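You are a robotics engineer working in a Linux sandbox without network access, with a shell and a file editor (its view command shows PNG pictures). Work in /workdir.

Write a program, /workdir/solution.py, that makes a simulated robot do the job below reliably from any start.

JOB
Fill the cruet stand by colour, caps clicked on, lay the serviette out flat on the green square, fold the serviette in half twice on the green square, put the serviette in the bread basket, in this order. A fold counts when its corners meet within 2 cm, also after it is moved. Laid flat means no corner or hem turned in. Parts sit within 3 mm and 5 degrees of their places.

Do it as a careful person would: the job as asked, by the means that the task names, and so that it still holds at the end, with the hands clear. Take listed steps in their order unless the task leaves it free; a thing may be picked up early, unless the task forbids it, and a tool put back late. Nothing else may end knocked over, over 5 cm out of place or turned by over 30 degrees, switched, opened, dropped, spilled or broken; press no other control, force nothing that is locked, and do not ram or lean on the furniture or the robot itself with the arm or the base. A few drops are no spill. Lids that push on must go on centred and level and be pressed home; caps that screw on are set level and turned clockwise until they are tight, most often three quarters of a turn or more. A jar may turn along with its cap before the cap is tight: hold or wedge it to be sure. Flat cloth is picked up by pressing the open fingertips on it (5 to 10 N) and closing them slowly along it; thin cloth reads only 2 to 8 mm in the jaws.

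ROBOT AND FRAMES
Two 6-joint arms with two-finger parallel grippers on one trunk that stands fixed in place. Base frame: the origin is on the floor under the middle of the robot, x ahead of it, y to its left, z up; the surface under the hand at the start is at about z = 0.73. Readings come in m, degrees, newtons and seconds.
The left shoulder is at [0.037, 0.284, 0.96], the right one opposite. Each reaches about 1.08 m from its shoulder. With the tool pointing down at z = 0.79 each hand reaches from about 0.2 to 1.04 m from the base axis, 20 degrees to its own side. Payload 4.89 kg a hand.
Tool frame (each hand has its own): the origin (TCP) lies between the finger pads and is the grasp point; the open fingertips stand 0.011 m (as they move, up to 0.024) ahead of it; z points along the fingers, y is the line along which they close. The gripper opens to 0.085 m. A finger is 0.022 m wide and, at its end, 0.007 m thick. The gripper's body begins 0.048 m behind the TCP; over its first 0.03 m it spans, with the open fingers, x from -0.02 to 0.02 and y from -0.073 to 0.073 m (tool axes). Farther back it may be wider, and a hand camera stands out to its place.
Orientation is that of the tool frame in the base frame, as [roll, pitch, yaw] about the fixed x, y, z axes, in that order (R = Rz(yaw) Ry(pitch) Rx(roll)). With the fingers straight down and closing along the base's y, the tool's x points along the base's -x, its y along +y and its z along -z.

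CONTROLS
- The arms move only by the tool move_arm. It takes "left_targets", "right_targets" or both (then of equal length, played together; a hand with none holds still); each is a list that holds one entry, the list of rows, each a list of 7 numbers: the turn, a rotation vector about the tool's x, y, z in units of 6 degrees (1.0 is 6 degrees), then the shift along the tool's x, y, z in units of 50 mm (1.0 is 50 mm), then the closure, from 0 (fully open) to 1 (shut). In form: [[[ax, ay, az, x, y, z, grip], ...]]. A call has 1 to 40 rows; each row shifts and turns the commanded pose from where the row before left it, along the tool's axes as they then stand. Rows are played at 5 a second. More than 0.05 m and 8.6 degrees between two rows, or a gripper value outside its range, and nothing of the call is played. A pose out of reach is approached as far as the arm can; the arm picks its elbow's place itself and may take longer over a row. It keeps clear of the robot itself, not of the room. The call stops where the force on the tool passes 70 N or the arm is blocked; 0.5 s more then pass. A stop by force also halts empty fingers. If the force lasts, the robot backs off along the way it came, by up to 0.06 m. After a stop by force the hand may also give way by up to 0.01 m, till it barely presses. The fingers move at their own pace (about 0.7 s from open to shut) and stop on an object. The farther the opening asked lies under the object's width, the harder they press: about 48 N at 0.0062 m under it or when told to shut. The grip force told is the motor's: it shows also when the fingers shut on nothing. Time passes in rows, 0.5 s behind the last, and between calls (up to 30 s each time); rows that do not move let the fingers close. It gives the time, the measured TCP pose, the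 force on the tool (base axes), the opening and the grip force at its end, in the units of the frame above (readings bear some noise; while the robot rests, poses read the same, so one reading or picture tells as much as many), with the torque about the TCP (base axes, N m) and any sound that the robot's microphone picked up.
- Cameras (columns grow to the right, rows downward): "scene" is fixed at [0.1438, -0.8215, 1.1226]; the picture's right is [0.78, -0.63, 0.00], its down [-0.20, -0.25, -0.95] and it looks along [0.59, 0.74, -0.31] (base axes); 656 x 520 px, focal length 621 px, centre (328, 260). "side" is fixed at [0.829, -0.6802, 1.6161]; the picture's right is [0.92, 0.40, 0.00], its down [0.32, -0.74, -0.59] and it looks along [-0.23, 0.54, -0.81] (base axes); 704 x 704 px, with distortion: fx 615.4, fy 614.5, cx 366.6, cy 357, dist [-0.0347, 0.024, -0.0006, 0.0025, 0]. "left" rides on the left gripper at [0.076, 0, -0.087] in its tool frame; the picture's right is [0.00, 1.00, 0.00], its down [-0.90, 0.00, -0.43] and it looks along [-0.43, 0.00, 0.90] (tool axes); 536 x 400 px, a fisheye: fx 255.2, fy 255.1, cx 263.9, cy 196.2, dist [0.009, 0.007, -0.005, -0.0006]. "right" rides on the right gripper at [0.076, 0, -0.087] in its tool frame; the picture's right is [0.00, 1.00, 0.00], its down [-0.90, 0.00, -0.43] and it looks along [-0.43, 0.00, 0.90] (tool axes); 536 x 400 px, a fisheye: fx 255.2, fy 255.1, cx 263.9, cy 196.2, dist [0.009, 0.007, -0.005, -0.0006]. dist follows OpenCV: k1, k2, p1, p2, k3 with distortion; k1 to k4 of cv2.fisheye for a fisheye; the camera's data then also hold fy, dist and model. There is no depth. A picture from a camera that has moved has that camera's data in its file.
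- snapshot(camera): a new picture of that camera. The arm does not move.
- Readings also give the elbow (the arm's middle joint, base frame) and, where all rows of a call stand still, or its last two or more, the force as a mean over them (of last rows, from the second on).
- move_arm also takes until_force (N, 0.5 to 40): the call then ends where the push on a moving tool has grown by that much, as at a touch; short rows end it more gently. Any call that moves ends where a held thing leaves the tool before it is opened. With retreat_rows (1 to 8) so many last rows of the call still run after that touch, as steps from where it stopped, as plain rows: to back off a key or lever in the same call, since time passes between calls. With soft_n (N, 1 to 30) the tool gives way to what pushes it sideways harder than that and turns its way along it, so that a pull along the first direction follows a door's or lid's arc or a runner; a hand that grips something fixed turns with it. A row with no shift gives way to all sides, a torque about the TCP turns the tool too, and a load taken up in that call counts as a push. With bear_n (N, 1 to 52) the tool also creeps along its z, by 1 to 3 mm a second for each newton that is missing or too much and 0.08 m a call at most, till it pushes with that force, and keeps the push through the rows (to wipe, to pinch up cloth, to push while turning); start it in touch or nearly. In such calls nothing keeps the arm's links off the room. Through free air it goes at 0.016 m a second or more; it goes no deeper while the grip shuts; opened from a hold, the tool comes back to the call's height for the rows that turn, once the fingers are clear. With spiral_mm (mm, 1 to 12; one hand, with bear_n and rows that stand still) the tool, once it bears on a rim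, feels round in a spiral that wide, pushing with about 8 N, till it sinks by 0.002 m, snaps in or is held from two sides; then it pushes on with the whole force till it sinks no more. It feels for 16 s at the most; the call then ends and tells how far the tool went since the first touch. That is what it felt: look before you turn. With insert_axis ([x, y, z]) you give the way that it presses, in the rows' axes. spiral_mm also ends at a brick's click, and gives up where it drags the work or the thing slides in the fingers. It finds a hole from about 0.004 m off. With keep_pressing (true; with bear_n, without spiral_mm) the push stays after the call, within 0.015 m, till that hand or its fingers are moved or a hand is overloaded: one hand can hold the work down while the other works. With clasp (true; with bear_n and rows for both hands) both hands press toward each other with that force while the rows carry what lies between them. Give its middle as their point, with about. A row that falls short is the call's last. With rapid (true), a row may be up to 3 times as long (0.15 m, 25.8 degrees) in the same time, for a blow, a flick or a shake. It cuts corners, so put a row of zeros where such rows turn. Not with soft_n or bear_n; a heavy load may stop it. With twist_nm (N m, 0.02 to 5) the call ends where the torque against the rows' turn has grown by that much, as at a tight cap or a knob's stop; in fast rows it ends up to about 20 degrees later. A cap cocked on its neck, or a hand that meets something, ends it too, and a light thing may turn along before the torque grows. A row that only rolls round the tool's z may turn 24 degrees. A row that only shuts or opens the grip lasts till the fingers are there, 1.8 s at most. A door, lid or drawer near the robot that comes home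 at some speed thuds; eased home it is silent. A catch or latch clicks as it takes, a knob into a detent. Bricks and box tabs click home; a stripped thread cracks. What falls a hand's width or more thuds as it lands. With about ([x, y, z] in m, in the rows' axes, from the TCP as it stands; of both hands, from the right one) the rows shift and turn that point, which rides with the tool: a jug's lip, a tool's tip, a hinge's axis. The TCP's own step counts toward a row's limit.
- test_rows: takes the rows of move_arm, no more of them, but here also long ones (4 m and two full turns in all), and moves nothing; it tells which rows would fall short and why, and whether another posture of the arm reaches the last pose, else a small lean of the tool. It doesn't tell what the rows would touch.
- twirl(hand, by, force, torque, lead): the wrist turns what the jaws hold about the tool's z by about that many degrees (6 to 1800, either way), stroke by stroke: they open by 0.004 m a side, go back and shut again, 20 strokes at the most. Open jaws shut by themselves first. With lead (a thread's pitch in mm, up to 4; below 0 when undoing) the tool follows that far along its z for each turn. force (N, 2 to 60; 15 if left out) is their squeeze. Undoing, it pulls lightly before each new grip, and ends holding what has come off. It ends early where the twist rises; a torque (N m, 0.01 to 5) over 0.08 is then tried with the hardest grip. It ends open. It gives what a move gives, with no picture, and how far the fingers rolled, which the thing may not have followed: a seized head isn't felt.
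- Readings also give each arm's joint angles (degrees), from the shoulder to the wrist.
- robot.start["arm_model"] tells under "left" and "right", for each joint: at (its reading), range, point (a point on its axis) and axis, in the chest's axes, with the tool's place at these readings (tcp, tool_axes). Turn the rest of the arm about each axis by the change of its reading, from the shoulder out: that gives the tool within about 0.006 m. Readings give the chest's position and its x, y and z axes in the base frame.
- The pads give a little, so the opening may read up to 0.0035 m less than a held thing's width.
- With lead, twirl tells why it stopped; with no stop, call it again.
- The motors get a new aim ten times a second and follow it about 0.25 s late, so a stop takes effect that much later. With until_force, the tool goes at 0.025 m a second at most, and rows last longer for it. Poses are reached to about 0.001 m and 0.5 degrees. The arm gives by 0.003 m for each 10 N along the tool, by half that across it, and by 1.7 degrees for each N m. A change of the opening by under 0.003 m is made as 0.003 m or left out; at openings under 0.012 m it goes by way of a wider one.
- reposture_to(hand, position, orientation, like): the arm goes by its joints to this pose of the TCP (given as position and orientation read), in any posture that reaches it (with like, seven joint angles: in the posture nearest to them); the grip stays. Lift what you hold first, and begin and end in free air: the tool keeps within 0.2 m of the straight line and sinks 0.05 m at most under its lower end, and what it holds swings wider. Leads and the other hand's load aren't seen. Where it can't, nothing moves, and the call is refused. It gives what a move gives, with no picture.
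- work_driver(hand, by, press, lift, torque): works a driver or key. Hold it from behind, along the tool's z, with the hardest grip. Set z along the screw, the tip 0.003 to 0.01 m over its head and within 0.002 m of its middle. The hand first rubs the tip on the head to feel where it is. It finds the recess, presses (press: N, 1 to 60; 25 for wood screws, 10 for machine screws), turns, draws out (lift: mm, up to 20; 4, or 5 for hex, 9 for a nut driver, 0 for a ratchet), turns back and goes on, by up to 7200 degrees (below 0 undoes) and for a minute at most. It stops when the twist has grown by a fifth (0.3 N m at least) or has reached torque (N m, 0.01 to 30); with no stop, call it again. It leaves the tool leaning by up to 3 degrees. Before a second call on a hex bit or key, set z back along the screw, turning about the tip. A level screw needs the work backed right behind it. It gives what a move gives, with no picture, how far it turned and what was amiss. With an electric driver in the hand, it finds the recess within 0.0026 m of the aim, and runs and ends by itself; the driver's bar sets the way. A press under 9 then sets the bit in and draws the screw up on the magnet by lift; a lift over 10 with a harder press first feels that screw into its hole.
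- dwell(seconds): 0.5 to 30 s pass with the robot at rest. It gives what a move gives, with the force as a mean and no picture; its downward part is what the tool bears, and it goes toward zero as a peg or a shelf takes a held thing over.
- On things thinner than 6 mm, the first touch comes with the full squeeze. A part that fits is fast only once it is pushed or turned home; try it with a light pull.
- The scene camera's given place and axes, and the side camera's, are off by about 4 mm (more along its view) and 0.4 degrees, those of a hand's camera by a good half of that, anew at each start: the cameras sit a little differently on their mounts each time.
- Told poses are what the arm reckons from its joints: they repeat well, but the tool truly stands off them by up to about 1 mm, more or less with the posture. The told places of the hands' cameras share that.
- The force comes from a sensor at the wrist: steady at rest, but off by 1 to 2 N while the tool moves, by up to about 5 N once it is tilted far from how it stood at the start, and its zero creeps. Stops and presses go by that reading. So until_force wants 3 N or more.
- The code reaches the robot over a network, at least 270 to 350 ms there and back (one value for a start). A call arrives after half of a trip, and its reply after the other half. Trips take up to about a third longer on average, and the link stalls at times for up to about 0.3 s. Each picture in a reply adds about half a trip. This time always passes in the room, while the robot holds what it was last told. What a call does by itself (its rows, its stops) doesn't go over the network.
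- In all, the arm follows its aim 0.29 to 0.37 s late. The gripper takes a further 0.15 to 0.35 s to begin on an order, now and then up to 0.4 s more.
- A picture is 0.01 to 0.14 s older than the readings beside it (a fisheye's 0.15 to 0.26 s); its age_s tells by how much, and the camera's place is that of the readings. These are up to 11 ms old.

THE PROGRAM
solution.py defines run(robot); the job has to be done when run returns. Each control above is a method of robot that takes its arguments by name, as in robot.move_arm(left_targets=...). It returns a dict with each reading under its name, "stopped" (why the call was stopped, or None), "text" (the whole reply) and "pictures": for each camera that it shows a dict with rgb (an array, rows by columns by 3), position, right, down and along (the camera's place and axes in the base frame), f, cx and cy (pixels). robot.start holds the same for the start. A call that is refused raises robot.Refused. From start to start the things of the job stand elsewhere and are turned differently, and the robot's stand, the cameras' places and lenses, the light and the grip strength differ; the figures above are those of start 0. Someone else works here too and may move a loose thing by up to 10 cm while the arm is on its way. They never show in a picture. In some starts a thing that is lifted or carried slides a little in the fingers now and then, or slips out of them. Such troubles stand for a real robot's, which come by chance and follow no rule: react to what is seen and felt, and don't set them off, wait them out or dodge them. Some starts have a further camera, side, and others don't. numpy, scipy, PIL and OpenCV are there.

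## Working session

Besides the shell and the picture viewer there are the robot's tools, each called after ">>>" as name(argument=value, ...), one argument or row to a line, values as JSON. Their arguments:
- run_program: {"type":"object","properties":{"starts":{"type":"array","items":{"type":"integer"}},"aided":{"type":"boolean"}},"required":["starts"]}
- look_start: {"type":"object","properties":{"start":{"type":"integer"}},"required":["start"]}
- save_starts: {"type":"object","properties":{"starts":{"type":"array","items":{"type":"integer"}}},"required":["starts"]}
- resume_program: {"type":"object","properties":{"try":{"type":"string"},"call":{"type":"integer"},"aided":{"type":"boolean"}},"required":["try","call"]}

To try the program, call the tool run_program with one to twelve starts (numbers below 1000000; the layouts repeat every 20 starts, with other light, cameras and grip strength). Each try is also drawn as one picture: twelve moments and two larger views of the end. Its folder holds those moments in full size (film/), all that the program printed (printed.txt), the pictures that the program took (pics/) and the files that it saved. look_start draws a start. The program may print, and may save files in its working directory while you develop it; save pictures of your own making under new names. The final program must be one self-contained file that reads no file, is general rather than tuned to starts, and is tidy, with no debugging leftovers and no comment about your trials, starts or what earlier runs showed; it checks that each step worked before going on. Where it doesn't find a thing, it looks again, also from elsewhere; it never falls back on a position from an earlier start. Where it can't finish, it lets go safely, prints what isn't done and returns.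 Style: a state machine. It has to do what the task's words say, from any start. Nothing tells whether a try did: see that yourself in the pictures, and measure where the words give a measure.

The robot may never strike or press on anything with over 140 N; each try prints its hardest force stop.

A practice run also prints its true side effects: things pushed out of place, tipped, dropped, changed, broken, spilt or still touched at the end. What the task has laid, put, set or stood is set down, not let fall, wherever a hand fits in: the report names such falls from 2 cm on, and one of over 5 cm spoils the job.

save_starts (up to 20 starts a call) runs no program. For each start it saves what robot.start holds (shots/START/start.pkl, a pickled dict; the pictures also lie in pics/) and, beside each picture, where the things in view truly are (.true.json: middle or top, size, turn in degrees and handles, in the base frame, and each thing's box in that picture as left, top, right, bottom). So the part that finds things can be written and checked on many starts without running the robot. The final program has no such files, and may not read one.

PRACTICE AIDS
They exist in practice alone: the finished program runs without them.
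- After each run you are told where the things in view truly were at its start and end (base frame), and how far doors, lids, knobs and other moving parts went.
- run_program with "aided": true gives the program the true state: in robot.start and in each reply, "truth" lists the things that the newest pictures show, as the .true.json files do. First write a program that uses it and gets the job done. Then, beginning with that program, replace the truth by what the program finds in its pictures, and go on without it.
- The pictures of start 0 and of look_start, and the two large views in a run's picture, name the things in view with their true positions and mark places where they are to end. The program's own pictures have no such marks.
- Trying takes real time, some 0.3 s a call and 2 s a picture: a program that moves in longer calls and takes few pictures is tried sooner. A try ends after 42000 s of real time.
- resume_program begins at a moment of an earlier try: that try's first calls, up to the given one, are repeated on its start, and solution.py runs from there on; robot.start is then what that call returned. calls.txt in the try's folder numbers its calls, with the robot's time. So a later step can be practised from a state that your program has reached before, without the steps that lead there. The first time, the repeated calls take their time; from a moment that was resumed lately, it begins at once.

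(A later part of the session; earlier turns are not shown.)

```bash
cd /workdir/dev; cat p0_head.py p1_motion.py
```

```text
"""Fills the cruet stand, lays the serviette flat, folds it twice and puts it in the bread basket.

Job, at the end of this file, is the state machine. Everything is found in the pictures of the hands' cameras,
and each step is checked by touch or by a new picture before the next one is chosen.
Lengths are in metres, angles in degrees and places in the base frame, unless a comment says otherwise.
"""
import itertools
from dataclasses import dataclass, replace
from functools import cached_property

import cv2
import numpy as np
from scipy import ndimage
from scipy.optimize import least_squares
from scipy.spatial.transform import Rotation

TABLE = 0.73
HANDS = ("left", "right")
SIGN = {"left": 1, "right": -1}
UP = np.array([0.0, 0.0, 1.0])


class Stuck(Exception):
    """A step that can't be finished."""


class Slipped(Exception):
    """A thing isn't in the fingers as it should be."""


def unit(v):
    v = np.asarray(v, float)
    return v / max(np.linalg.norm(v), 1e-9)


def heading(degrees):
    return np.array([np.cos(np.radians(degrees)), np.sin(np.radians(degrees))])


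def bearing(v):
    return float(np.degrees(np.arctan2(v[1], v[0])))


def wrap(degrees, period=360.0):
    return (degrees + period / 2) % period - period / 2


def across(v):
    """The vector turned a quarter turn anticlockwise."""
    return np.array([-v[1], v[0]])


def at(xy, z):
    return np.array([xy[0], xy[1], z], float)


def ramp(values, low, high):
    return np.clip((values - low) / (high - low), 0, 1)


def other(hand):
    return "right" if hand == "left" else "left"


def gap(a, b):
    return float(np.linalg.norm(np.asarray(a)[:2] - np.asarray(b)[:2]))


# ---------------------------------------------------------------- arms

FULL_OPEN = 0.085
SHUT_TIP = 0.024            # the shut fingertips stand this far ahead of the TCP
LINK = 0.057                # the fingers swing on links this long
ARM_REACH = 0.805           # shoulder to first wrist joint, elbow a little bent
TRAVEL = TABLE + 0.15       # fingertips at this height pass over everything on the table
OUT_OF_REACH = "out of reach"
LOST = "the held thing left the tool"
GIVE = 0.00045              # m that the aim lies beyond the tool for each N of push


@dataclass(frozen=True)
class Pose:
    """A hand's pose: fingers down, turned by yaw, then pointing lean degrees towards x and y."""
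    p: np.ndarray
    yaw: float = 0.0
    lean: tuple = (0.0, 0.0)
    opening: float = FULL_OPEN

    @property
    def axes(self):
        tilt = Rotation.from_rotvec([self.lean[1], -self.lean[0], 0], degrees=True)
        return (tilt * Rotation.from_euler("yz", [180, self.yaw], degrees=True)).as_matrix()

    @property
    def ahead(self):
        """How far the fingertips stand ahead of the TCP."""
        return SHUT_TIP - LINK + np.sqrt(LINK ** 2 - max(self.opening / 2 - 0.005, 0) ** 2)

    @property
    def tip(self):
        """The point midway between the fingertips, at the height of their lowest edge."""
        axes = self.axes
        below = 0.011 * abs(axes[2, 0]) + (self.opening / 2 + 0.007) * abs(axes[2, 1])
        return self.p + self.ahead * axes[:, 2] - below * UP

    def tip_at(self, point):
        return replace(self, p=self.p + point - self.tip)

    def shifted(self, by):
        return replace(self, p=self.p + by)

    def raised(self, by):
        return self.shifted(by * UP)

    def to(self, xy, z):
        return replace(self, p=at(xy, z))

    def opened(self, opening):
        return replace(self, opening=opening)

    def spread(self, opening):
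        """Another opening, with the fingertips kept at their height."""
        return self.opened(opening).tip_at(self.tip)

    def blend(self, other, s):
        mix = lambda a, b: np.asarray(a) * (1 - s) + np.asarray(b) * s
        return Pose(mix(self.p, other.p), float(mix(self.yaw, other.yaw)),
                    tuple(mix(self.lean, other.lean)), float(mix(self.opening, other.opening)))


class Arms:
    """Keeps the commanded poses and turns waypoints into rows."""

    def __init__(self, robot):
        self.robot = robot
        self.reply = robot.start
        chest = np.array(robot.start["chest position"])
        self.base = {h: chest + robot.start["arm_model"][h]["point"][0] for h in HANDS}
        self.aim = {}
        self.emptied = set()        # hands that a held thing has left since they were last opened
        for h in HANDS:
            holding = robot.start[h + "_grip_force"] > 5
            self.aim[h] = Pose(np.zeros(3), opening=0.0 if holding else min(self.width(h), FULL_OPEN))
            self.aim[h] = self.measured(h)

    def width(self, hand):
        return self.reply[hand + "_grip_width"]

    def force(self, hand):
        return np.array(self.reply[hand + "_ft_force"])

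    def measured(self, hand):
        axes = Rotation.from_euler("xyz", self.reply[hand + "_orientation"], degrees=True).as_matrix()
        lean = unit(axes[:2, 2]) * np.degrees(np.arccos(np.clip(-axes[2, 2], -1, 1)))
        upright = Rotation.from_rotvec([-lean[1], lean[0], 0], degrees=True).as_matrix() @ axes
        aim = self.aim[hand]
        yaw = aim.yaw + wrap(bearing(-upright[:2, 0]) - aim.yaw)
        return Pose(np.array(self.reply[hand + "_position"]), yaw, tuple(lean), aim.opening)

    def wrist(self, hand, pose):
        """The arm's bearing, its first wrist joint and that joint's distance from the shoulder."""
        z = pose.axes[:, 2]
        centre = pose.p - 0.242 * z - self.base[hand]
        side = 1 if hand == "left" else -1
        turn = bearing(centre) + side * np.degrees(np.arcsin(min(0.134 / np.hypot(*centre[:2]), 1)))
        out = at(heading(turn), 0)
        radial = out @ centre * out + centre[2] * UP - 0.1 * unit(-z[2] * out + z @ out * UP)
        return turn, self.base[hand] + radial, float(np.linalg.norm(radial))

    def reaches(self, hand, pose):
        turn, _, stretch = self.wrist(hand, pose)
        return 0.2 < stretch < ARM_REACH and abs(pose.yaw - turn) < 160

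    def within_reach(self, hand, pose, way=None):
        """The pose with the least added lean (along way, else away from the base) that the arm reaches."""
        way = unit((pose.p - self.base[hand])[:2] if way is None else way)
        for extra in range(0, 46, 2):
            leaning = replace(pose, lean=tuple(np.array(pose.lean) + extra * way)).tip_at(pose.tip)
            if self.wrist(hand, leaning)[2] < ARM_REACH:
                break
        return leaning

    def paths(self, legs, step, turn, rows=1):
        """For each hand the poses, row by row, that lead through its waypoints in step with the other's."""
        legs = {h: list(v) if isinstance(v, (list, tuple)) else [v] for h, v in legs.items()}
        paths = {h: [self.aim[h]] for h in legs}
        for i in range(max(map(len, legs.values()))):
            ends = {h: (paths[h][-1], v[min(i, len(v) - 1)]) for h, v in legs.items()}
            count = max(max(rows, np.linalg.norm(b.p - a.p) / step, np.hypot(b.yaw - a.yaw, gap(b.lean, a.lean)) / turn)
                        for a, b in ends.values())
            count = int(np.ceil(count - 1e-6))
            for h, (a, b) in ends.items():
                paths[h] += [a.blend(b, (k + 1) / count) for k in range(count)]
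        return paths

    def targets(self, paths):
        return {h + "_targets": [[self.row(a, b) for a, b in zip(path, path[1:])]] for h, path in paths.items()}

    def can_go(self, legs):
        """Whether the arms get through these waypoints without meeting their limits or the robot."""
        for step in np.arange(0.04, 0.5, 0.02):
            paths = self.paths(legs, step, 300 * step)
            if all(len(path) <= 41 for path in paths.values()):
                break
        return "fall short" not in self.robot.test_rows(**self.targets(paths))["text"]

    def move(self, legs, step=0.045, rows=1, **options):
        """Moves each hand in legs through its pose or list of poses; returns why it stopped, or None."""
        paths = self.paths(legs, step, 8.0, rows)
        while True:
            pieces = {h: path[:41] for h, path in paths.items()}
            self.reply = self.robot.move_arm(**self.targets(pieces), **options)
            for h, path in pieces.items():
                self.settle(h, path, options)
            rest = {h: path[41:] for h, path in paths.items()}
            if self.reply["stopped"] or not any(rest.values()):
                return self.reply["stopped"] or (OUT_OF_REACH if OUT_OF_REACH in self.reply["text"] else None)
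            paths = self.paths(rest, 0.049, 8.5)

    @staticmethod
    def row(a, b):
        turn = Rotation.from_matrix(a.axes.T @ b.axes).as_rotvec(degrees=True) / 6
        shift = a.axes.T @ (b.p - a.p) / 0.05
        return [*map(float, turn), *map(float, shift), float(np.clip(1 - b.opening / FULL_OPEN, 0, 1))]

    def settle(self, hand, path, options):
        """Works out where the commanded pose lies after a call."""
        aim = self.aim[hand] = path[-1]
        now = self.measured(hand)
        if f"({hand} hand): {LOST}" in (self.reply["stopped"] or ""):
            self.emptied.add(hand)
        elif path[0].opening > 0.001:
            self.emptied.discard(hand)
        if self.reply["stopped"]:
            nearest = min(reversed(path), key=lambda pose: np.linalg.norm(pose.p - now.p))
            self.aim[hand] = now.opened(nearest.opening)
        elif f"{hand} hand {OUT_OF_REACH}" in self.reply["text"]:
            self.aim[hand] = now
        elif "bear_n" in options:
            z = aim.axes[:, 2]
            self.aim[hand] = aim.shifted(((now.p - aim.p) @ z - GIVE * (self.force(hand) @ z)) * z)
        elif np.linalg.norm(self.force(hand)) < 3:
            askew = np.hypot(now.yaw - aim.yaw, gap(now.lean, aim.lean)) > 0.5
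            self.aim[hand] = now if askew else replace(aim, p=now.p)

    def heard(self):
        return str(self.reply.get("heard") or "")

    def rise(self, hands, by, step=0.03):
        return self.move({h: self.within_reach(h, self.aim[h].raised(by)) for h in hands}, step)

    def over(self, hand, pose):
        """The waypoints that lead up, across above everything on the table, and down to the pose."""
        return [self.within_reach(hand, end.raised(max(TRAVEL - end.tip[2], 0))) for end in (self.aim[hand], pose)] + [pose]

    def parked(self, hand):
        side = 1 if hand == "left" else -1
        return Pose(at(self.base[hand][:2] + [0.42, 0.12 + 0.08 * side], TABLE + 0.33), -45.0 * side, opening=0.04)

    def park(self, hand):
        if np.linalg.norm(self.aim[hand].p - self.parked(hand).p) > 0.02:
            self.move({hand: self.over(hand, self.parked(hand))})
```

```bash
cd /workdir/dev; cat p2_vision.py p5_parts.py
```

```text
# ---------------------------------------------------------------- pictures

CAMERA_AT = np.array([0.076, 0.0, -0.087])      # a hand's camera in its tool frame
CLEAR_ROWS = 222                                # rows below this show the hand's own fingers
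GLARE = 245                                     # a colour this bright may be cut off


def tones(rgb):
    """Log green over red, log blue over green and log green."""
    level = np.log(rgb + 4.0)
    return np.stack([level[..., 1] - level[..., 0], level[..., 2] - level[..., 1], level[..., 1]], -1)


def disc(size):
    return cv2.getStructuringElement(cv2.MORPH_ELLIPSE, (int(size) | 1,) * 2)


def wood_tones(rgb, brightest=np.inf):
    """The tones of the table's top in a picture."""
    colours = cv2.blur(rgb[:CLEAR_ROWS], (3, 3))[::2, ::2].reshape(-1, 3)
    tone = tones(colours[colours[:, 0] < brightest])
    like = tone[np.all((tone > [-0.42, -0.55, 4.0]) & (tone < [-0.1, -0.13, 6.5]), axis=1)]
    return np.median(like, 0) if len(like) > 200 else np.array([-0.24, -0.32, 4.9])


def without_glare(rgb):
    """The picture with red and green put back where the wood is so bright that they are cut off."""
    wood, soft = wood_tones(rgb, GLARE), cv2.blur(rgb, (3, 3))
    green, blue, _ = np.moveaxis(tones(soft) - wood, -1, 0)
    cut = soft > GLARE
    like = np.where(cut[..., 1], np.abs(blue - 0.05) < 0.17, np.abs(blue + 0.06) < 0.18) & (cut[..., 0] | (np.abs(green) < 0.1))
    labels, _ = ndimage.label(cv2.erode(np.uint8(like), disc(11)))
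    plain = cv2.dilate(np.uint8((np.bincount(labels.ravel())[labels] > 40) & (labels > 0)), disc(11)) > 0
    rgb = rgb.copy()
    for channel, ratio in ((1, np.exp(-wood[1])), (0, np.exp(-wood[0]))):
        whole = np.maximum(rgb[..., channel], ratio * rgb[..., channel + 1])
        rgb[..., channel] = np.where(plain & cut[..., channel], whole, rgb[..., channel])
    return rgb


class View:
    """One picture from a hand's fisheye camera; mount is a correction of the camera's told place."""

    def __init__(self, picture, mount=np.zeros(6)):
        self.picture = picture
        told = np.array([picture[k] for k in ("right", "down", "along")], float).T
        told = Rotation.from_matrix(told).as_matrix()
        self.axes = told @ Rotation.from_rotvec(mount[:3]).as_matrix()
        self.eye = np.array(picture["position"], float) + told @ mount[3:]
        self.focal = np.array([picture["f"], picture["fy"]])
        self.middle = np.array([picture["cx"], picture["cy"]])

    def bent(self, angle):
        k, square = self.picture["dist"], angle * angle
        return angle * (1 + square * (k[0] + square * (k[1] + square * (k[2] + square * k[3]))))

    def pixels(self, points):
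        local = (points - self.eye) @ self.axes
        off = np.maximum(np.hypot(local[..., 0], local[..., 1]), 1e-9)
        return local[..., :2] * (self.bent(np.arctan2(off, local[..., 2])) / off)[..., None] * self.focal + self.middle

    def points(self, pixels, z):
        """Where the rays through the pixels meet the level z."""
        flat = (pixels - self.middle) / self.focal
        off = np.maximum(np.linalg.norm(flat, axis=-1), 1e-9)
        angle = off
        for _ in range(4):
            angle = angle + off - self.bent(angle)
        rays = np.concatenate([flat * (np.sin(angle) / off)[..., None], np.cos(angle)[..., None]], -1) @ self.axes.T
        return self.eye[:2] + rays[..., :2] * ((z - self.eye[2]) / rays[..., 2])[..., None]

    def showing(self, xy, z=TABLE):
        """The pixels that show these places of one level."""
        return self.pixels(np.concatenate([xy, np.full_like(xy[..., :1], z)], -1)).astype(np.float32)

    def clear(self, pixels, between=False):
        """Whether the pixels show the room and not the hand; between adds those between its open fingers."""
        aside, row = np.abs(pixels[..., 0] - self.middle[0]), pixels[..., 1]
        last = CLEAR_ROWS + 60 * (between & (aside < 42))
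        return (row > 2) & (row < last) & (np.linalg.norm(pixels - self.middle, axis=-1) < 245)

    @cached_property
    def rgb(self):
        return without_glare(np.array(self.picture["rgb"], np.float32))

    @cached_property
    def wood(self):
        return wood_tones(self.rgb)


class Plan:
    """A view redrawn as a map of one level; its tones are taken relative to the table's wood."""

    def __init__(self, view, centre, half, z=TABLE + 0.001, cell=0.001):
        count = int(2 * half / cell)
        self.view, self.cell, self.origin = view, cell, np.asarray(centre[:2]) - cell * (count - 1) / 2
        self.xy = self.origin + cell * np.moveaxis(np.indices((count, count)), 0, -1)
        uv = view.showing(self.xy, z)
        self.rgb = cv2.remap(view.rgb, uv[..., 0], uv[..., 1], cv2.INTER_CUBIC).clip(0)
        self.seen = view.clear(uv)
        tone = tones(cv2.GaussianBlur(self.rgb, (0, 0), 0.0012 / cell)) - view.wood
        self.green, self.blue, self.light = np.moveaxis(tone, -1, 0)

    def sample(self, layer, points):
        cells = (np.asarray(points) - self.origin) / self.cell
        return ndimage.map_coordinates(layer.astype(np.float32), np.moveaxis(np.atleast_2d(cells), -1, 0), order=1)

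    def tidy(self, mask, close, thin):
        mask = cv2.morphologyEx((mask & self.seen).astype(np.uint8), cv2.MORPH_CLOSE, disc(close / self.cell))
        return cv2.morphologyEx(mask, cv2.MORPH_OPEN, disc(thin / self.cell)) > 0

    @staticmethod
    def best_patch(mask, weight):
        labels, count = ndimage.label(mask)
        if not count:
            return mask
        return ndimage.binary_fill_holes(labels == 1 + np.argmax(ndimage.sum(weight, labels, range(1, count + 1))))

    def outline(self, mask):
        """The edge of a patch, anticlockwise, with a point to each millimetre."""
        edge = max(cv2.findContours(mask.astype(np.uint8), cv2.RETR_EXTERNAL, cv2.CHAIN_APPROX_NONE)[0], key=len)
        edge = ndimage.gaussian_filter1d(edge[:, 0, ::-1] * self.cell + self.origin, 1.0, axis=0, mode="wrap")
        if np.sum(edge[:, 0] * np.roll(edge[:, 1], -1) - edge[:, 1] * np.roll(edge[:, 0], -1)) < 0:
            edge = edge[::-1]
        run = np.r_[0, np.cumsum(np.linalg.norm(np.diff(edge, axis=0), axis=1))]
        return np.stack([np.interp(np.arange(0, run[-1], 0.001), run, edge[:, k]) for k in (0, 1)], -1)


class Eyes:
    """Takes pictures with the hands' cameras and learns how each truly sits on its hand."""

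    def __init__(self, arms):
        self.arms = arms
        self.mount = {h: np.zeros(6) for h in HANDS}

    def take(self, hand):
        return View(self.arms.robot.snapshot(camera=hand)["pictures"][hand], self.mount[hand])

    def viewpoint(self, hand, xy, height, yaw=0.0):
        """The pose whose picture has xy amid its clear part, from as straight above as the arm reaches."""
        way = unit(xy - self.arms.base[hand][:2])
        for slant in range(0, 41, 2):
            pose = Pose(np.zeros(3), yaw, tuple(slant * way - 7 * heading(yaw)))
            back, up = height * heading(90 - slant)
            pose = pose.shifted(at(xy - back * way, TABLE + up) - pose.axes @ CAMERA_AT)
            if self.arms.wrist(hand, pose)[2] < ARM_REACH:
                break
        return pose

    def look(self, hand, xy, height, yaw=0.0):
        arms, pose = self.arms, self.viewpoint(hand, xy, height, yaw)
        arms.park(other(hand))
        arms.move({hand: arms.over(hand, pose) + [pose]})
        return self.take(hand)

    def calibrate(self, hand, sightings, misfit, guess):
        """Fits the camera's mount and a landmark's figures to (view, pixels, label) sightings of that landmark."""
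        def residuals(x):
            errors = [misfit(x[6:], View(view.picture, x[:6]), pixels, label).ravel() for view, pixels, label in sightings]
            return np.concatenate([e / (0.0003 * np.sqrt(len(e))) for e in errors] + [x[:3] / 0.005, x[3:6] / 0.003])

        fit = least_squares(residuals, np.r_[self.mount[hand], guess], x_scale=0.001, loss="soft_l1")
        self.mount[hand] = fit.x[:6]
        return fit.x[6:]


# ---------------------------------------------------------------- finding the cruets, their caps and their stand

KINDS = ("oil", "vinegar", "salt", "pepper")
HOLES = dict(zip(KINDS, (-0.093, -0.027, 0.036, 0.096)))    # along the stand from its middle
STAND = (0.256, 0.068)
STAND_TOP, SEAT = 0.024, 0.008      # heights of the stand's top and of its holes' floors
CAP_OVERLAP = 0.009                 # a cap that is home reaches so far down the neck
COMPASS = np.array([heading(degrees) for degrees in range(0, 360, 10)])


@dataclass(frozen=True)
class Part:
    """A round thing: its radii at heights over its foot, and the TCP's height over the foot when it is held."""
    kind: str
    name: str
    profile: tuple
    grip: float = 0.0

    @property
    def radius(self):
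        return self.profile[0][0]

    @property
    def height(self):
        return self.profile[-1][1]

    def __str__(self):
        return f"{self.kind} {self.name}"

    def discs(self, foot=0.0):
        """Rows of radius and height over the table, close enough together to stand for the whole."""
        ends = np.array(self.profile) + [0, foot]
        runs = [np.linspace(a, b, 2 + int((b[1] - a[1]) / 0.008))[:-1] for a, b in zip(ends, ends[1:])]
        return np.vstack(runs + [ends[-1]])


TALL = ((0.02, 0), (0.02, 0.068), (0.008, 0.09), (0.008, 0.1)), 0.064
SHORT = ((0.017, 0), (0.017, 0.04), (0.011, 0.045), (0.011, 0.055)), 0.046
CRUETS = {kind: Part(kind, "cruet", *shape) for kind, shape in zip(KINDS, (TALL, TALL, SHORT, SHORT))}
CAPS = {kind: Part(kind, "cap", ((radius, 0), (radius, 0.014), (radius - 0.003, 0.018)), 0.0275)
        for kind, radius in zip(KINDS, (0.013, 0.013, 0.016, 0.016))}
RINGS = {kind: np.array([[cruet.radius + 0.0065, STAND_TOP]]) for kind, cruet in CRUETS.items()}


class Sight:
    """Looks for round things in one view; their outlines are drawn where the eye sees them against the table."""

    def __init__(self, view):
        self.view = view
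        tone = tones(cv2.GaussianBlur(view.rgb, (0, 0), 0.8)) - view.wood
        green, blue, light = np.moveaxis(tone, -1, 0)
        grey = ramp(green + blue, 0.2, 0.35) * ramp(blue, 0.1, 0.2) * ramp(green, 0.38, 0.28) * ramp(blue, 0.52, 0.42)
        dark = ramp(light, -0.6, -0.9) * ramp(np.abs(green - 0.08), 0.25, 0.18) * ramp(np.abs(blue - 0.15), 0.32, 0.25)
        self.paint = {"oil": ramp(green, 0.12, 0.24) * ramp(blue, 0.2, 0.08),
                      "vinegar": ramp(green, -0.1, -0.25),
                      "salt": ramp(green, 0.22, 0.34) * ramp(blue, 0.36, 0.48),
                      "pepper": np.maximum(grey, dark)}
        self.tint = {"oil": green - 0.3 * (blue + light), "vinegar": -green - 0.1 * light,
                     "salt": 0.5 * (green + blue), "pepper": 0.4 * (green + blue) - 0.4 * light}
        self.bare = ramp(np.abs(green), 0.2, 0.12) * ramp(np.abs(blue + 0.03), 0.24, 0.16) * (1 - dark)

    def sample(self, layer, points, z=TABLE):
        pixels = self.view.showing(points, z)
        return ndimage.map_coordinates(layer, np.moveaxis(pixels[..., ::-1], -1, 0), order=1)

    def shadows(self, discs, xy):
        eye = self.view.eye
        scale = (eye[2] - TABLE) / (eye[2] - TABLE - discs[:, 1])
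        return eye[:2] + scale[:, None] * (xy - eye[:2]), discs[:, 0] * scale

    def outside(self, discs, xy, points):
        centres, radii = self.shadows(discs, xy)
        return (np.linalg.norm(points[..., None, :] - centres, axis=-1) - radii).min(-1)

    def outline(self, discs, xy, between=False):
        """The points of the outline that are in view, and the way out from each."""
        centres, radii = self.shadows(discs, xy)
        points = centres[:, None] + radii[:, None, None] * COMPASS
        keep = (self.outside(discs, xy, points) > -0.0002) & self.view.clear(self.view.showing(points), between)
        return points[keep], np.broadcast_to(COMPASS, points.shape)[keep]

    def likeness(self, kind, discs, xy):
        """From 0 to 1: whether the kind's colour lies just inside the outline and bare wood just outside it."""
        points, out = self.outline(discs, xy)
        if len(points) < 24:
            return 0.0
        inner, outer = (points + np.multiply.outer(runs, out) for runs in ((-0.002, -0.004), (0.003, 0.005)))
        ends = self.sample(self.paint[kind], inner).max(0) * (1 - self.sample(self.paint[kind], outer).min(0))
        return np.mean(ends * (0.4 + 0.6 * self.sample(self.bare, outer).max(0)))

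    def painted(self, kind, spots, height):
        """From 0 to 1: how much of the kind's colour lies about each spot at this height, with wood farther round."""
        near = lambda layer, size: self.sample(cv2.blur(layer, (size, size)), spots, TABLE + height)
        seen = self.view.clear(self.view.showing(spots, TABLE + height))
        return near(self.paint[kind], 19) * (1 - near(self.paint[kind], 61)) * (seen & (near(self.bare, 61) > 0.3))

    def edges(self, kind, discs, xy, reach, between=False):
        """The places near the outline at which the kind's colour ends."""
        points, out = self.outline(discs, xy, between)
        steps = np.arange(-reach - 0.002, reach + 0.002, 0.0002)
        lines = points[:, None] + steps[:, None] * out[:, None]
        slope = lambda layer: ndimage.gaussian_filter1d(self.sample(layer, lines), 2.5, order=1, mode="nearest")
        fall = -slope(self.tint[kind]) * (np.abs(steps) < reach)
        contrast = sum(slope(channel) ** 2 for channel in np.moveaxis(self.view.rgb, -1, 0))
        weight = contrast ** 2 * (np.abs(steps - steps[fall.argmax(1), None]) < 0.0016) + 1e-9
        return (points + (weight @ steps / weight.sum(1))[:, None] * out)[fall.max(1) > 0.004]

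    def fit(self, kind, discs, xy, between=False, share=0.5):
        """The exact place of a thing that stands near xy and shows that share of its outline, or None."""
        for reach in (0.007, 0.004, 0.0025):
            edges = self.edges(kind, discs, xy, reach, between)
            if len(edges) < 16:
                return None
            misfit = lambda x: np.r_[self.outside(discs, x[:2], edges) - x[2], 2 * x[2]]
            fit = least_squares(misfit, [*xy, 0], x_scale=0.001, loss="cauchy", f_scale=reach / 8)
            xy = fit.x[:2]
        self.q = np.sum(np.abs(fit.fun) < 0.001) / len(self.outline(discs, xy, between)[0]), fit.x[2]  # DEBUG
        return xy if np.sum(np.abs(fit.fun) < 0.001) > share * len(self.outline(discs, xy, between)[0]) else None

    def lying(self, part, near):
        """The middle of the part if it lies on its side near this place, and the bearing of its top; or None."""
        plan = Plan(self.view, near, 0.09, TABLE + part.radius)
        painted = plan.tidy(self.sample(self.paint[part.kind], plan.xy, TABLE + part.radius) > 0.5, 0.01, 0.006)
        patch = plan.best_patch(painted, np.linalg.norm(plan.xy - near, axis=-1) < 0.03)
        if not patch.any():
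            return None
        box = Square.around(plan.xy[patch])
        size = np.array([part.height, 2 * part.radius])
        box = min((box.facing(turn) for turn in (0, 90)), key=lambda box: np.abs(box.size - size).sum())
        ends = box.local(plan.xy[patch])[:, 0] / box.size[0]
        DEBUG("lying", part, box.centre.round(3), round(box.turn), (box.size - size).round(4), np.sum(ends > 0.35), np.sum(ends < -0.35))
        if np.all(np.abs(box.size - size) < 0.003 + 0.1 * size):
            return box.centre, wrap(box.turn + 180 * (np.sum(ends > 0.35) > np.sum(ends < -0.35)))
        return None


def lattice(centre, half, cell):
    steps = np.arange(-half, half + cell / 2, cell)
    return centre + np.array(list(itertools.product(steps, steps)))


def stand_in(view, around):
    """The stand's rectangle, from the row of its four rings; or None."""
    sight, plan = Sight(view), Plan(view, around, 0.36, TABLE + STAND_TOP, 0.002)
    pixels = view.showing(plan.xy, TABLE + STAND_TOP)
    radius = plan.cell * np.hypot(*(np.indices((41, 41)) - 20))
    rings = {}
    for kind, ((outer, _),) in RINGS.items():
        ring, border = (np.float32(np.abs(radius - middle) < 0.002) for middle in (outer - 0.002, outer + 0.004))
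        tint = cv2.remap(sight.tint[kind], pixels[..., 0], pixels[..., 1], cv2.INTER_LINEAR) * plan.seen
        rings[kind] = cv2.filter2D(tint, -1, ring / ring.sum() - border / border.sum()).clip(0, 0.25)
    best, found = 0.55, None
    for turn in np.arange(-180, 180, 1.5):
        score = sum(ndimage.shift(rings[kind], -HOLES[kind] * heading(turn) / plan.cell, order=0) for kind in KINDS)
        if score.max() > best:
            best, found = score.max(), Square(plan.xy.reshape(-1, 2)[score.argmax()], turn, STAND)
    DEBUG("stand", round(best, 2))
    return found


def part_in(sights, part, spots):
    """The likeness and the place, near one of the spots, on which two views agree that the part stands; or None."""
    discs = part.discs()
    spots = spots[sum(sight.painted(part.kind, spots, part.height / 2) > 0.15 for sight in sights) >= 2]
    scores = np.array([sum(sorted(sight.likeness(part.kind, discs, xy) for sight in sights)[-2:]) / 2 for xy in spots])
    while len(spots) and scores.max() > 0.4:
        spot = spots[scores.argmax()]
        fits = [xy for xy in (sight.fit(part.kind, discs, spot, share=0.6) for sight in sights) if xy is not None]
        pair = min(itertools.combinations(fits, 2), key=lambda pair: gap(*pair), default=None)
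        DEBUG(part, len(spots), round(scores.max(), 2), len(fits), pair and round(gap(*pair) * 1e3, 1), [round(getattr(sight, "q", [0])[0], 2) for sight in sights])
        if pair and gap(*pair) < 0.004:
            return scores.max(), np.mean(pair, 0)
        scores[np.linalg.norm(spots - spot, axis=1) < 0.02] = 0
    return None
```

```bash
cd /workdir/dev; cat p6_cruets.py p8_job.py
```

```text
# ---------------------------------------------------------------- filling the stand

PARTS = [*CRUETS.values(), *CAPS.values()]      # in the order in which they go in
LOOKOUTS = ((-0.11, 0.0), (-0.11, 0.14), (-0.11, 0.28), (-0.09, -0.1), (-0.09, 0.42), (0.1, 0.32), (0.1, 0.18))
HEAP = 0.04                 # the crumpled serviette stands no higher
FLAT_GRIP = 0.0275          # the TCP's height for a part that lies on its side


def hand_boxes(opening):
    """The hand seen from above: each box's middle towards the camera, its half sizes and its underside over the TCP."""
    return [(0, 0.011, opening / 2 + 0.01, -0.024), (0, 0.015, opening / 2 + 0.025, 0.012), (0, 0.02, 0.073, 0.045),
            (0, 0.04, 0.073, 0.075), (0.06, 0.035, 0.018, 0.066)]


def seat_of(part):
    """The height of the part's foot when it is home."""
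    return SEAT if part.name == "cruet" else SEAT + CRUETS[part.kind].height - CAP_OVERLAP


class Cruets:
    """Puts the cruets into their stand and the caps on them, with the right hand."""

    def __init__(self, bench):
        self.bench, self.arms, self.eyes = bench, bench.arms, bench.eyes
        self.stand = None
        self.loose = {}         # the places of the parts that stand on the table
        self.home = {}          # and of those that are in the stand
        self.heap = np.zeros((0, 2))
        self.sights, self.spots = [], None              # the last views of the table, and where nothing was found on it
        self.tried = {part: [] for part in PARTS}       # the yaws at which each part was taken

    def move(self, poses, step=0.045, **options):
        return self.arms.move({"right": poses}, step, **options)

    def hole(self, kind):
        return self.stand.point(HOLES[kind], 0)

    def stack(self, kind):
        """The discs of a ring and of what stands in it."""
        discs = np.vstack([RINGS[kind]] + [part.discs(seat_of(part)) for part in self.home if part.kind == kind])
        return discs[discs[:, 1] >= STAND_TOP]

    def find_stand(self):
        places = [self.bench.green.point(*place) for place in ((-0.05, -0.62), (0.15, -0.6), (0, -0.3), (0, -0.85))]
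        for xy in places if self.stand is None else [self.stand.centre] + places:
            first = self.eyes.look("right", xy, 0.36)
            stand = stand_in(first, xy)
            if stand and self.measure_stand(first, stand):
                return
        raise Stuck("the cruet stand is not to be seen")

    def measure_stand(self, first, stand):
        sightings = []
        for view in [first] + [self.eyes.look("right", stand.centre, 0.26, yaw) for yaw in (90, 0, -90)]:
            sight = Sight(view)
            for kind, ring in RINGS.items():
                xy = sight.fit(kind, ring, stand.point(HOLES[kind], 0))
                if xy is not None:
                    sightings.append((view, view.showing(sight.edges(kind, ring, xy, 0.002)), kind))
        DEBUG("sightings", len(sightings))
        if len({kind for _, _, kind in sightings}) < 2:
            return False
        shape = lambda x: Square(x[:2], wrap(np.degrees(x[2])), STAND)
        misfit = lambda x, view, pixels, kind: np.linalg.norm(
            view.points(pixels, TABLE + STAND_TOP) - shape(x).point(HOLES[kind], 0), axis=1) - RINGS[kind][0, 0] - x[3]
        self.stand = shape(self.eyes.calibrate("right", sightings, misfit, [*stand.centre, np.radians(stand.turn), 0]))
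        self.home = {part: self.hole(part.kind) for part in self.home}
        return True

    def take_stock(self):
        """Finds the parts that stand on the table, from more and more places while one is missing."""
        bench, self.sights = self.bench, []
        for lookout in LOOKOUTS:
            xy = self.stand.centre + np.array(lookout) @ bench.green.axes
            self.sights.append(Sight(self.eyes.look("right", xy, 0.33)))
            if len(self.sights) == 3:
                plan = Plan(self.sights[-1].view, xy, 0.3, cell=0.002)
                cloth = Cloth(plan, bench.on_table(plan.xy, 0.006))
                self.heap = cloth.outline[::8] if cloth.found else self.heap
            if len(self.sights) >= 3 and self.count_parts():
                break

    def count_parts(self):
        spots = lattice(self.stand.centre + [0, 0.1], 0.4, 0.004)
        self.loose, self.spots = {}, spots[self.bench.on_table(spots, 0) & (self.stand.outside(spots) > 0.008)]
        finds = {part: part_in(self.sights, part, self.spots) for part in self.missing()}
        while any(finds.values()):
            part = max(filter(finds.get, finds), key=lambda found: finds[found][0])
            xy = self.loose[part] = finds.pop(part)[1]
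            self.spots = self.spots[np.linalg.norm(self.spots - xy, axis=1) > part.radius + 0.008]
            for rival, find in finds.items():
                if find and gap(find[1], xy) < part.radius + 0.008:
                    finds[rival] = part_in(self.sights, rival, self.spots)
        return len(self.loose) == len(self.missing())

    def missing(self):
        return [part for part in PARTS if part not in self.home]

    def posts(self, but):
        """Everything that stands about, as rows of x, y, radius and height."""
        things = [(self.stand.point(run, 0), [(0.036, STAND_TOP)]) for run in np.linspace(-0.105, 0.105, 9)]
        things += [(xy, [(0.004, HEAP)]) for xy in self.heap]
        things += [(self.bench.basket.point(*place), [(0.01, RIM - TABLE)])
                   for place in lattice(0, BASKET / 2 - 0.01, 0.018)]
        things += [(xy, part.discs()) for part, xy in self.loose.items() if part != but]
        things += [(xy, part.discs(seat_of(part))) for part, xy in self.home.items() if part != but]
        return np.array([(*xy, *disc) for xy, discs in things for disc in discs])

    @staticmethod
    def lowest(posts, xy, yaw, boxes, margin):
        """The height of the TCP over the table at which these boxes touch what comes within the margin of them."""
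        local = (posts[:, :2] - xy) @ np.array([-heading(yaw), heading(yaw + 90)]).T
        apart = lambda middle, *half: np.linalg.norm((np.abs(local - [middle, 0]) - half).clip(0), axis=1) - posts[:, 2]
        return max(posts[apart(*box) < margin, 3].max(initial=0) - under for *box, under in boxes)

    def grip_for(self, part):
        """The grip that keeps the hand clear of the part's neighbours and needs little turning."""
        posts, xy, opening = self.posts(part), self.loose[part], 2 * part.radius + 0.016

        def merit(yaw):
            room = sum(self.lowest(posts, xy, yaw, hand_boxes(opening), margin) < part.grip - 0.003
                       for margin in np.arange(-0.006, 0.016, 0.002))
            return room - abs(yaw - self.stand.turn) / 100 - sum(abs(wrap(yaw - old, 180)) < 25 for old in self.tried[part])

        return Pose(at(xy, TABLE + part.grip), max(range(-120, 121, 10), key=merit), opening=opening)

    def holds(self, part):
        return self.arms.aim["right"].opening < 0.001 and abs(self.arms.width("right") - 2 * part.radius) < 0.004

    def pick(self, part):
        """Looks at the part from right above it, then takes it; false if it isn't in the fingers."""
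        arms, grip = self.arms, self.grip_for(part)
        self.tried[part].append(grip.yaw)
        ready = grip.raised(part.height - part.grip + 0.035)
        self.move(arms.over("right", ready) + [ready])
        xy = Sight(self.eyes.take("right")).fit(part.kind, part.discs(), grip.p[:2], between=True)
        DEBUG("pre", part, grip.yaw, xy if xy is None else np.round((xy - grip.p[:2]) * 1e3, 1))
        if xy is None or gap(xy, grip.p) > 0.005:
            return False
        self.loose[part] = xy
        grip = grip.to(xy, grip.p[2])
        if not self.move([ready.to(xy, ready.p[2] - 0.005), grip], 0.01, until_force=8):
            self.move(grip.opened(0))
        if not self.holds(part):
            self.let_go(part)
        return self.holds(part)

    def let_go(self, part):
        self.arms.aim["right"] = self.arms.measured("right")
        self.move(self.arms.aim["right"].opened(2 * part.radius + 0.016))
        self.arms.rise(["right"], max(part.height - part.grip, 0) + 0.035)

    def route(self, part, goal, yaw, foot):
        """The lowest way for the part between the other things to a place, where its foot is at least so high."""
        posts, start = self.posts(part), self.arms.aim["right"]
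        boxes = hand_boxes(2 * part.radius) + [(0, 0.9 * part.radius, 0.9 * part.radius, -part.grip)]

        def bent(bend):
            count = 2 + int(max((gap(start.p, goal) + np.linalg.norm(bend)) / 0.02, abs(yaw - start.yaw) / 8))
            shares = np.linspace(0, 1, count)
            spots = start.p[:2] + np.outer(shares, goal - start.p[:2]) + np.outer(4 * shares * (1 - shares), bend)
            yaws = start.yaw + shares * (yaw - start.yaw)
            needed = [self.lowest(posts, xy, turn, boxes, 0.012) + 0.012 for xy, turn in zip(spots, yaws)]
            heights = ndimage.maximum_filter1d(needed[:-1] + [max(needed[-1], foot + part.grip)], 3)
            cost = np.sum(heights - part.grip + 0.01) + np.sum(~self.bench.on_table(spots, 0.03)) * 0.1
            return cost, [Pose(at(xy, TABLE + z), turn, opening=0) for xy, z, turn in zip(spots, heights, yaws)]

        bends = [np.zeros(2)] + [size * heading(way) for size in (0.03, 0.06) for way in (90, 135, 180, 0, 45)]
        return min(map(bent, bends), key=lambda option: option[0])[1]

    def carry(self, part, poses):
        DEBUG("carry", [round((pose.p[2] - TABLE - part.grip) * 1e3) for pose in poses])
        if self.move(poses + poses[-1:], 0.03) or not self.holds(part):
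            raise Slipped

    def sits_well(self, part):
        """Whether the part still hangs in the fingers as it was taken."""
        tcp = self.arms.measured("right").p
        xy = Sight(self.eyes.take("right")).fit(part.kind, part.discs(tcp[2] - TABLE - part.grip), tcp[:2], True, 0.38)
        DEBUG("sits", xy if xy is None else np.round((xy - tcp[:2]) * 1e3, 1))
        return xy is not None and gap(xy, tcp) < 0.004

    def lower(self, part, xy, foot):
        """Lowers the part till it touches; returns how far above the expected height that is."""
        aim = self.arms.aim["right"]
        above = aim.to(xy, TABLE + part.grip + foot)
        if not self.move([aim.to(xy, aim.p[2]), above.raised(min(0.03, aim.p[2] - above.p[2]))], 0.02):
            self.move(above.raised(-0.004), 0.003, until_force=5)
        return self.short_of(part, foot)

    def short_of(self, part, foot):
        if not self.holds(part):
            raise Slipped
        return self.arms.measured("right").p[2] - TABLE - part.grip - foot

    def place(self, part):
        """Carries the part to beside its place, looks down on that and sets it in; false if it won't go down."""
        arms, seat, goal = self.arms, seat_of(part), self.hole(part.kind)
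        rim = STAND_TOP if part.name == "cruet" else seat + CAP_OVERLAP
        way = self.route(part, goal + 0.055 * self.stand.axes[0], self.stand.turn, rim + 0.012)
        gate = max(1, np.argmax([self.stand.outside(pose.p[:2]) < part.radius + 0.015 for pose in way]))
        self.carry(part, way[:gate])
        if len(self.tried[part]) < 4 and not self.sits_well(part):
            raise Slipped
        self.carry(part, way[gate:])
        seen = Sight(self.eyes.take("right")).fit(part.kind, self.stack(part.kind), goal)
        DEBUG("hover", part, seen if seen is None else np.round((seen - goal) * 1e3, 1))
        if seen is None or gap(seen, goal) > 0.008:
            raise Slipped
        self.stand.centre += (seen - goal) / 2
        short = self.lower(part, seen, seat)
        if short > 0.006:
            self.move(arms.aim["right"], rows=3, bear_n=10, spiral_mm=4)
        DEBUG("short", round(short * 1e3, 1), round(self.short_of(part, seat) * 1e3, 1))
        if self.short_of(part, seat) > 0.0135:
            raise Slipped
        if part.name == "cap":
            if self.short_of(part, seat) > 0.006:
                return False
            self.move(arms.aim["right"], rows=8, bear_n=30)
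            DEBUG(arms.heard(), round(self.short_of(part, seat) * 1e3, 1))
        self.let_go(part)
        self.home[part] = seen
        return True

    def press_home(self, cap):
        """Presses the cap's top with the shut fingertips; returns how far that then stands above its height."""
        arms = self.arms
        top = Pose(np.zeros(3), self.stand.turn, opening=0).tip_at(at(self.home[cap], TABLE + seat_of(cap) + cap.height))
        self.move(top.raised(0.016))
        if self.move(top.raised(-0.005), 0.003, until_force=5):
            self.move(arms.aim["right"], rows=6, bear_n=50)
        proud = arms.measured("right").p[2] - top.p[2]
        DEBUG("proud", round(proud * 1e3, 1), arms.heard())
        self.move(top.raised(0.03), 0.02)
        return proud

    def take_off(self, cap):
        """Takes hold of a cap that isn't home."""
        grip = Pose(at(self.home.pop(cap), TABLE + seat_of(cap) + cap.grip + 0.003), self.stand.turn, opening=0.05)
        self.move(grip.raised(0.03))
        if not self.move(grip, 0.01, until_force=8):
            self.move(grip.opened(0))

    def put_back(self, part):
        """Stands a part that is still in the fingers where it came from."""
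        if self.holds(part):
            try:
                self.carry(part, self.route(part, self.loose[part], self.tried[part][-1], 0.035))
                self.lower(part, self.loose[part], 0.0)
            except Slipped:
                pass
        self.let_go(part)

    def astray(self):
        """The parts that a look from in front of the stand doesn't show in it, and that stand on the table instead."""
        sight = Sight(self.eyes.look("right", self.stand.centre - 0.1 * self.bench.green.axes[0], 0.33))
        doubtful = [kind for kind in KINDS if sight.fit(kind, self.stack(kind), self.hole(kind)) is None]
        DEBUG("doubtful", doubtful)
        if doubtful:
            placed, self.home = self.home, {part: xy for part, xy in self.home.items() if part.kind not in doubtful}
            self.take_stock()
            self.home = {part: xy for part, xy in placed.items() if part not in self.loose}
        return self.missing()

    def search(self, part):
        """Looks from right above wherever the part's colour shows, and notes its place if it stands there.

        If it lies on its side, returns its middle and the bearing of its top."""
        shares = np.sort([sight.painted(part.kind, self.spots, part.radius) for sight in self.sights], 0)[-2:].mean(0)
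        for _ in range(8):
            xy = self.spots[shares.argmax()]
            apart = np.linalg.norm(self.spots - xy, axis=1)
            first = Sight(self.eyes.look("right", xy, 0.26))
            lying = first.lying(part, xy)
            second = Sight(self.eyes.look("right", lying[0] if lying else xy, 0.26, 90))
            standing = part_in([first, second], part, self.spots[apart < 0.07])
            if standing:
                self.loose[part] = standing[1]
                break
            if lying:
                return second.lying(part, lying[0]) or lying
            shares[apart < 0.05] = 0
            if shares.max() < 0.1:
                break
        return None

    def pick_lying(self, part, middle, top):
        """Takes a lying part across its body, with the camera over its foot."""
        arms = self.arms
        xy = middle - (0.013 if part.height > 0.07 else 0) * heading(top)
        azimuth = bearing(xy - arms.base["right"][:2])
        yaw = azimuth + np.clip(wrap(top - azimuth), -155, 155)
        grip = Pose(at(xy, TABLE + FLAT_GRIP), yaw, opening=2 * part.radius + 0.02)
        self.tried[part].append(0)
        self.move(arms.over("right", grip.raised(0.04)))
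        if not self.move(grip, 0.01, until_force=8):
            self.move(grip.opened(0))
        if not self.holds(part):
            self.let_go(part)
        return self.holds(part)

    def free_spot(self, part):
        """A place on the bare table with room to swing the hand over a part, and for the forearm to the right of it."""
        posts, spots = self.posts(part), lattice(self.stand.centre + [0, 0.24], 0.3, 0.02)
        spots = [xy for xy in spots[self.bench.on_table(spots, 0.06) & (spots[:, 0] < self.stand.centre[0] + 0.2)]
                 if all(self.arms.reaches("right", self.tipping(xy, lean, 0)) for lean in (-35, 0, 55))]
        needs = (((0, 0), [(0, 0.09, 0.06, 0.0), (0, 0.25, 0.09, 0.05)]), ((-0.15, -0.3), [(0, 0.16, 0.2, 0.09)]))
        room = lambda xy: sum(all(self.lowest(posts, xy + offset, -90, boxes, margin) <= 0 for offset, boxes in needs)
                              for margin in np.arange(-0.04, 0.03, 0.01))
        return max(spots, key=lambda xy: room(xy) - gap(xy, self.stand.centre - [0.15, 0]))

    @staticmethod
    def tipping(xy, lean, height, opening=0.0):
        """Fingers that close along x and point lean degrees to the left, with their tips at a height over xy."""
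        return Pose(np.zeros(3), -90, (0, lean), opening).tip_at(at(xy, TABLE + height))

    def turn_upright(self, part, quarters):
        """Sets down a part that is held lying or upside down and tips it over, a quarter turn at a time."""
        arms, opening = self.arms, 2 * part.radius + 0.01
        pose = lambda xy, lean, height: self.tipping(xy, lean, height, opening)
        arms.aim["right"] = arms.measured("right")
        arms.rise(["right"], 0.03)
        xy, lean = self.free_spot(part), 0
        self.move(arms.over("right", pose(xy, 0, 0.04).opened(0)), 0.03)
        self.touch_down(part, pose(xy, 0, -0.002), opening)
        for height in (part.height / 2, part.radius)[-quarters:]:
            tips = xy + [0, 0.005]
            self.move([pose(tips, tilt, 0.004) for tilt in np.linspace(lean, 55, 6)], 0.02)
            self.move(arms.aim["right"].opened(0))
            local = arms.aim["right"].axes.T @ (at(xy, TABLE + height) - arms.aim["right"].p)
            lean = -35
            self.move([pose(tips, tilt, 0.012 + 0.5 * part.height).opened(0) for tilt in (55, 25, -5, lean)], 0.02)
            self.touch_down(part, pose(tips, lean, -0.002), opening)
            xy = (arms.aim["right"].p + arms.aim["right"].axes @ local)[:2]
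        self.move(arms.aim["right"].shifted(-0.06 * arms.aim["right"].axes[:, 2]), 0.02)
        self.loose[part] = xy

    def touch_down(self, part, pose, opening):
        if not self.holds(part):
            raise Slipped
        self.move(pose.opened(0), 0.003, until_force=4)
        self.move(self.arms.measured("right").opened(opening))


# ---------------------------------------------------------------- the job

MOST_TRIES = 8
MOST_CLOTH_LOOKS = 75
CLOTH_STAGES = ((1, "laid flat on the green square"), (2, "folded once"), (4, "folded twice"), (np.inf, "in the basket"))


class Job:
    """The state machine: each state does one thing and returns the next state, or None at the end."""

    def __init__(self, robot):
        self.arms = Arms(robot)
        self.eyes = Eyes(self.arms)
        self.bench = Bench(self.arms, self.eyes)
        self.cruets, self.spreader, self.folder = Cruets(self.bench), Spreader(self.bench), Folder(self.bench)
        self.part = self.cloth = None
        self.looks = 0
        self.layers = 0         # 1 once the cloth lay flat on the green square, then 2 and 4

    def survey(self):
        self.bench.find_green()
        self.bench.feel_edge()
        return self.find_stand

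    def find_stand(self):
        self.bench.find_basket()
        self.cruets.find_stand()
        return self.take_stock

    def take_stock(self):
        self.cruets.take_stock()
        return self.pick_part

    def pick_part(self):
        cruets = self.cruets
        if not cruets.missing():
            return self.check_stand
        self.part = cruets.missing()[0]
        if len(cruets.tried[self.part]) >= MOST_TRIES:
            raise Stuck(f"the {self.part} won't go into its place")
        if self.part not in cruets.loose:
            return self.search_part
        return self.place_part if cruets.pick(self.part) else self.take_stock

    def search_part(self):
        lying = self.cruets.search(self.part)
        if lying:
            return self.turn_upright(1) if self.cruets.pick_lying(self.part, *lying) else self.take_stock
        if self.part not in self.cruets.loose:
            raise Stuck(f"the {self.part} is not to be seen on the table")
        return self.pick_part

    def turn_over(self):
        return self.turn_upright(2)

    def turn_upright(self, quarters):
        try:
            self.cruets.turn_upright(self.part, quarters)
        except Slipped:
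            self.cruets.let_go(self.part)
            return self.take_stock
        return self.pick_part

    def place_part(self):
        try:
            if not self.cruets.place(self.part):
                return self.turn_over
        except Slipped:
            return self.put_back
        return self.press_cap if self.part.name == "cap" else self.pick_part

    def press_cap(self):
        if -0.004 < self.cruets.press_home(self.part) < 0.001:
            return self.pick_part
        self.cruets.take_off(self.part)
        return self.put_back

    def put_back(self):
        self.cruets.put_back(self.part)
        return self.find_stand

    def check_stand(self):
        return self.pick_part if self.cruets.astray() else self.check_cloth

    def look_at_cloth(self):
        self.looks += 1
        if self.looks > MOST_CLOTH_LOOKS:
            raise Stuck("the serviette didn't come right")
        self.cloth = self.bench.look(CLOSE_HEIGHT if self.layers == 4 else LOOK_HEIGHT)
        return self.cloth

    def check_cloth(self):
        """Looks at the cloth and picks the step that it is ready for."""
        bench, folder, cloth = self.bench, self.folder, self.look_at_cloth()
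        if self.layers == 2 and cloth.folded(4):
            self.layers = 4
            bench.find_basket()
        if self.layers == 4 and folder.keeps_shape(cloth):
            if bench.in_basket(cloth):
                return None
            if bench.hand_for(cloth.centre) == "left":
                return self.corners_to_edge if folder.loose_corner(cloth) is None else self.put_in_basket
        if self.layers in (1, 2) and cloth.folded(2):
            self.layers = 2
            return self.turn_half if abs(folder.askew(cloth)) > 25 else self.bring_to_edge
        if cloth.flat(0.006 + 0.0006 * min(self.spreader.steps.count("square up"), 10)) and bench.on_green(cloth):
            self.layers = 1
            return self.bring_to_edge
        if self.layers:
            self.layers = 0
            self.spreader.start_afresh()
        return self.spread

    def spread(self):
        self.spreader.step(self.cloth)
        return self.check_cloth

    def turn_half(self):
        self.folder.turn_half(self.cloth)
        return self.check_cloth

    def bring_to_edge(self):
        self.folder.to_edge(self.cloth, self.layers)
        return self.fold if self.folder.hangs_well(self.look_at_cloth(), self.layers) else self.draw_back

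    def draw_back(self):
        if self.bench.overhangs(self.cloth):
            self.folder.draw_back(self.cloth)
        return self.check_cloth

    def fold(self):
        try:
            self.folder.fold(self.cloth, self.layers)
        except Slipped:
            self.look_at_cloth()
            return self.draw_back
        return self.check_cloth

    def corners_to_edge(self):
        self.folder.corners_to_edge(self.cloth)
        return self.check_cloth

    def put_in_basket(self):
        try:
            self.folder.into_basket(self.folder.loose_corner(self.cloth))
        except Slipped:
            self.spreader.set_down()
        return self.check_cloth

    def give_up(self, reason):
        """Sets down what the hands hold and tells what is left to do."""
        left = [f"the {part} is not in its place" for part in self.cruets.missing()]
        left += [f"the serviette is not {stage}" for layers, stage in CLOTH_STAGES if self.layers < layers]
        print(f"Stopped, as {reason}. Not done: {'; '.join(left)}.")
        if self.cruets.missing() and self.part in self.cruets.loose and self.cruets.holds(self.part):
            self.cruets.put_back(self.part)
        elif not self.cruets.missing() and any(map(self.bench.fingers.holds, HANDS)):
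            self.spreader.set_down()


def run(robot):
    job = Job(robot)
    state = job.survey
    try:
        while state:
            state = state()
        print("Done: the stand is filled and the folded serviette lies in the basket.")
    except (Stuck, robot.Refused) as reason:
        job.give_up(reason)
    for hand in HANDS:
        job.arms.park(hand)
```

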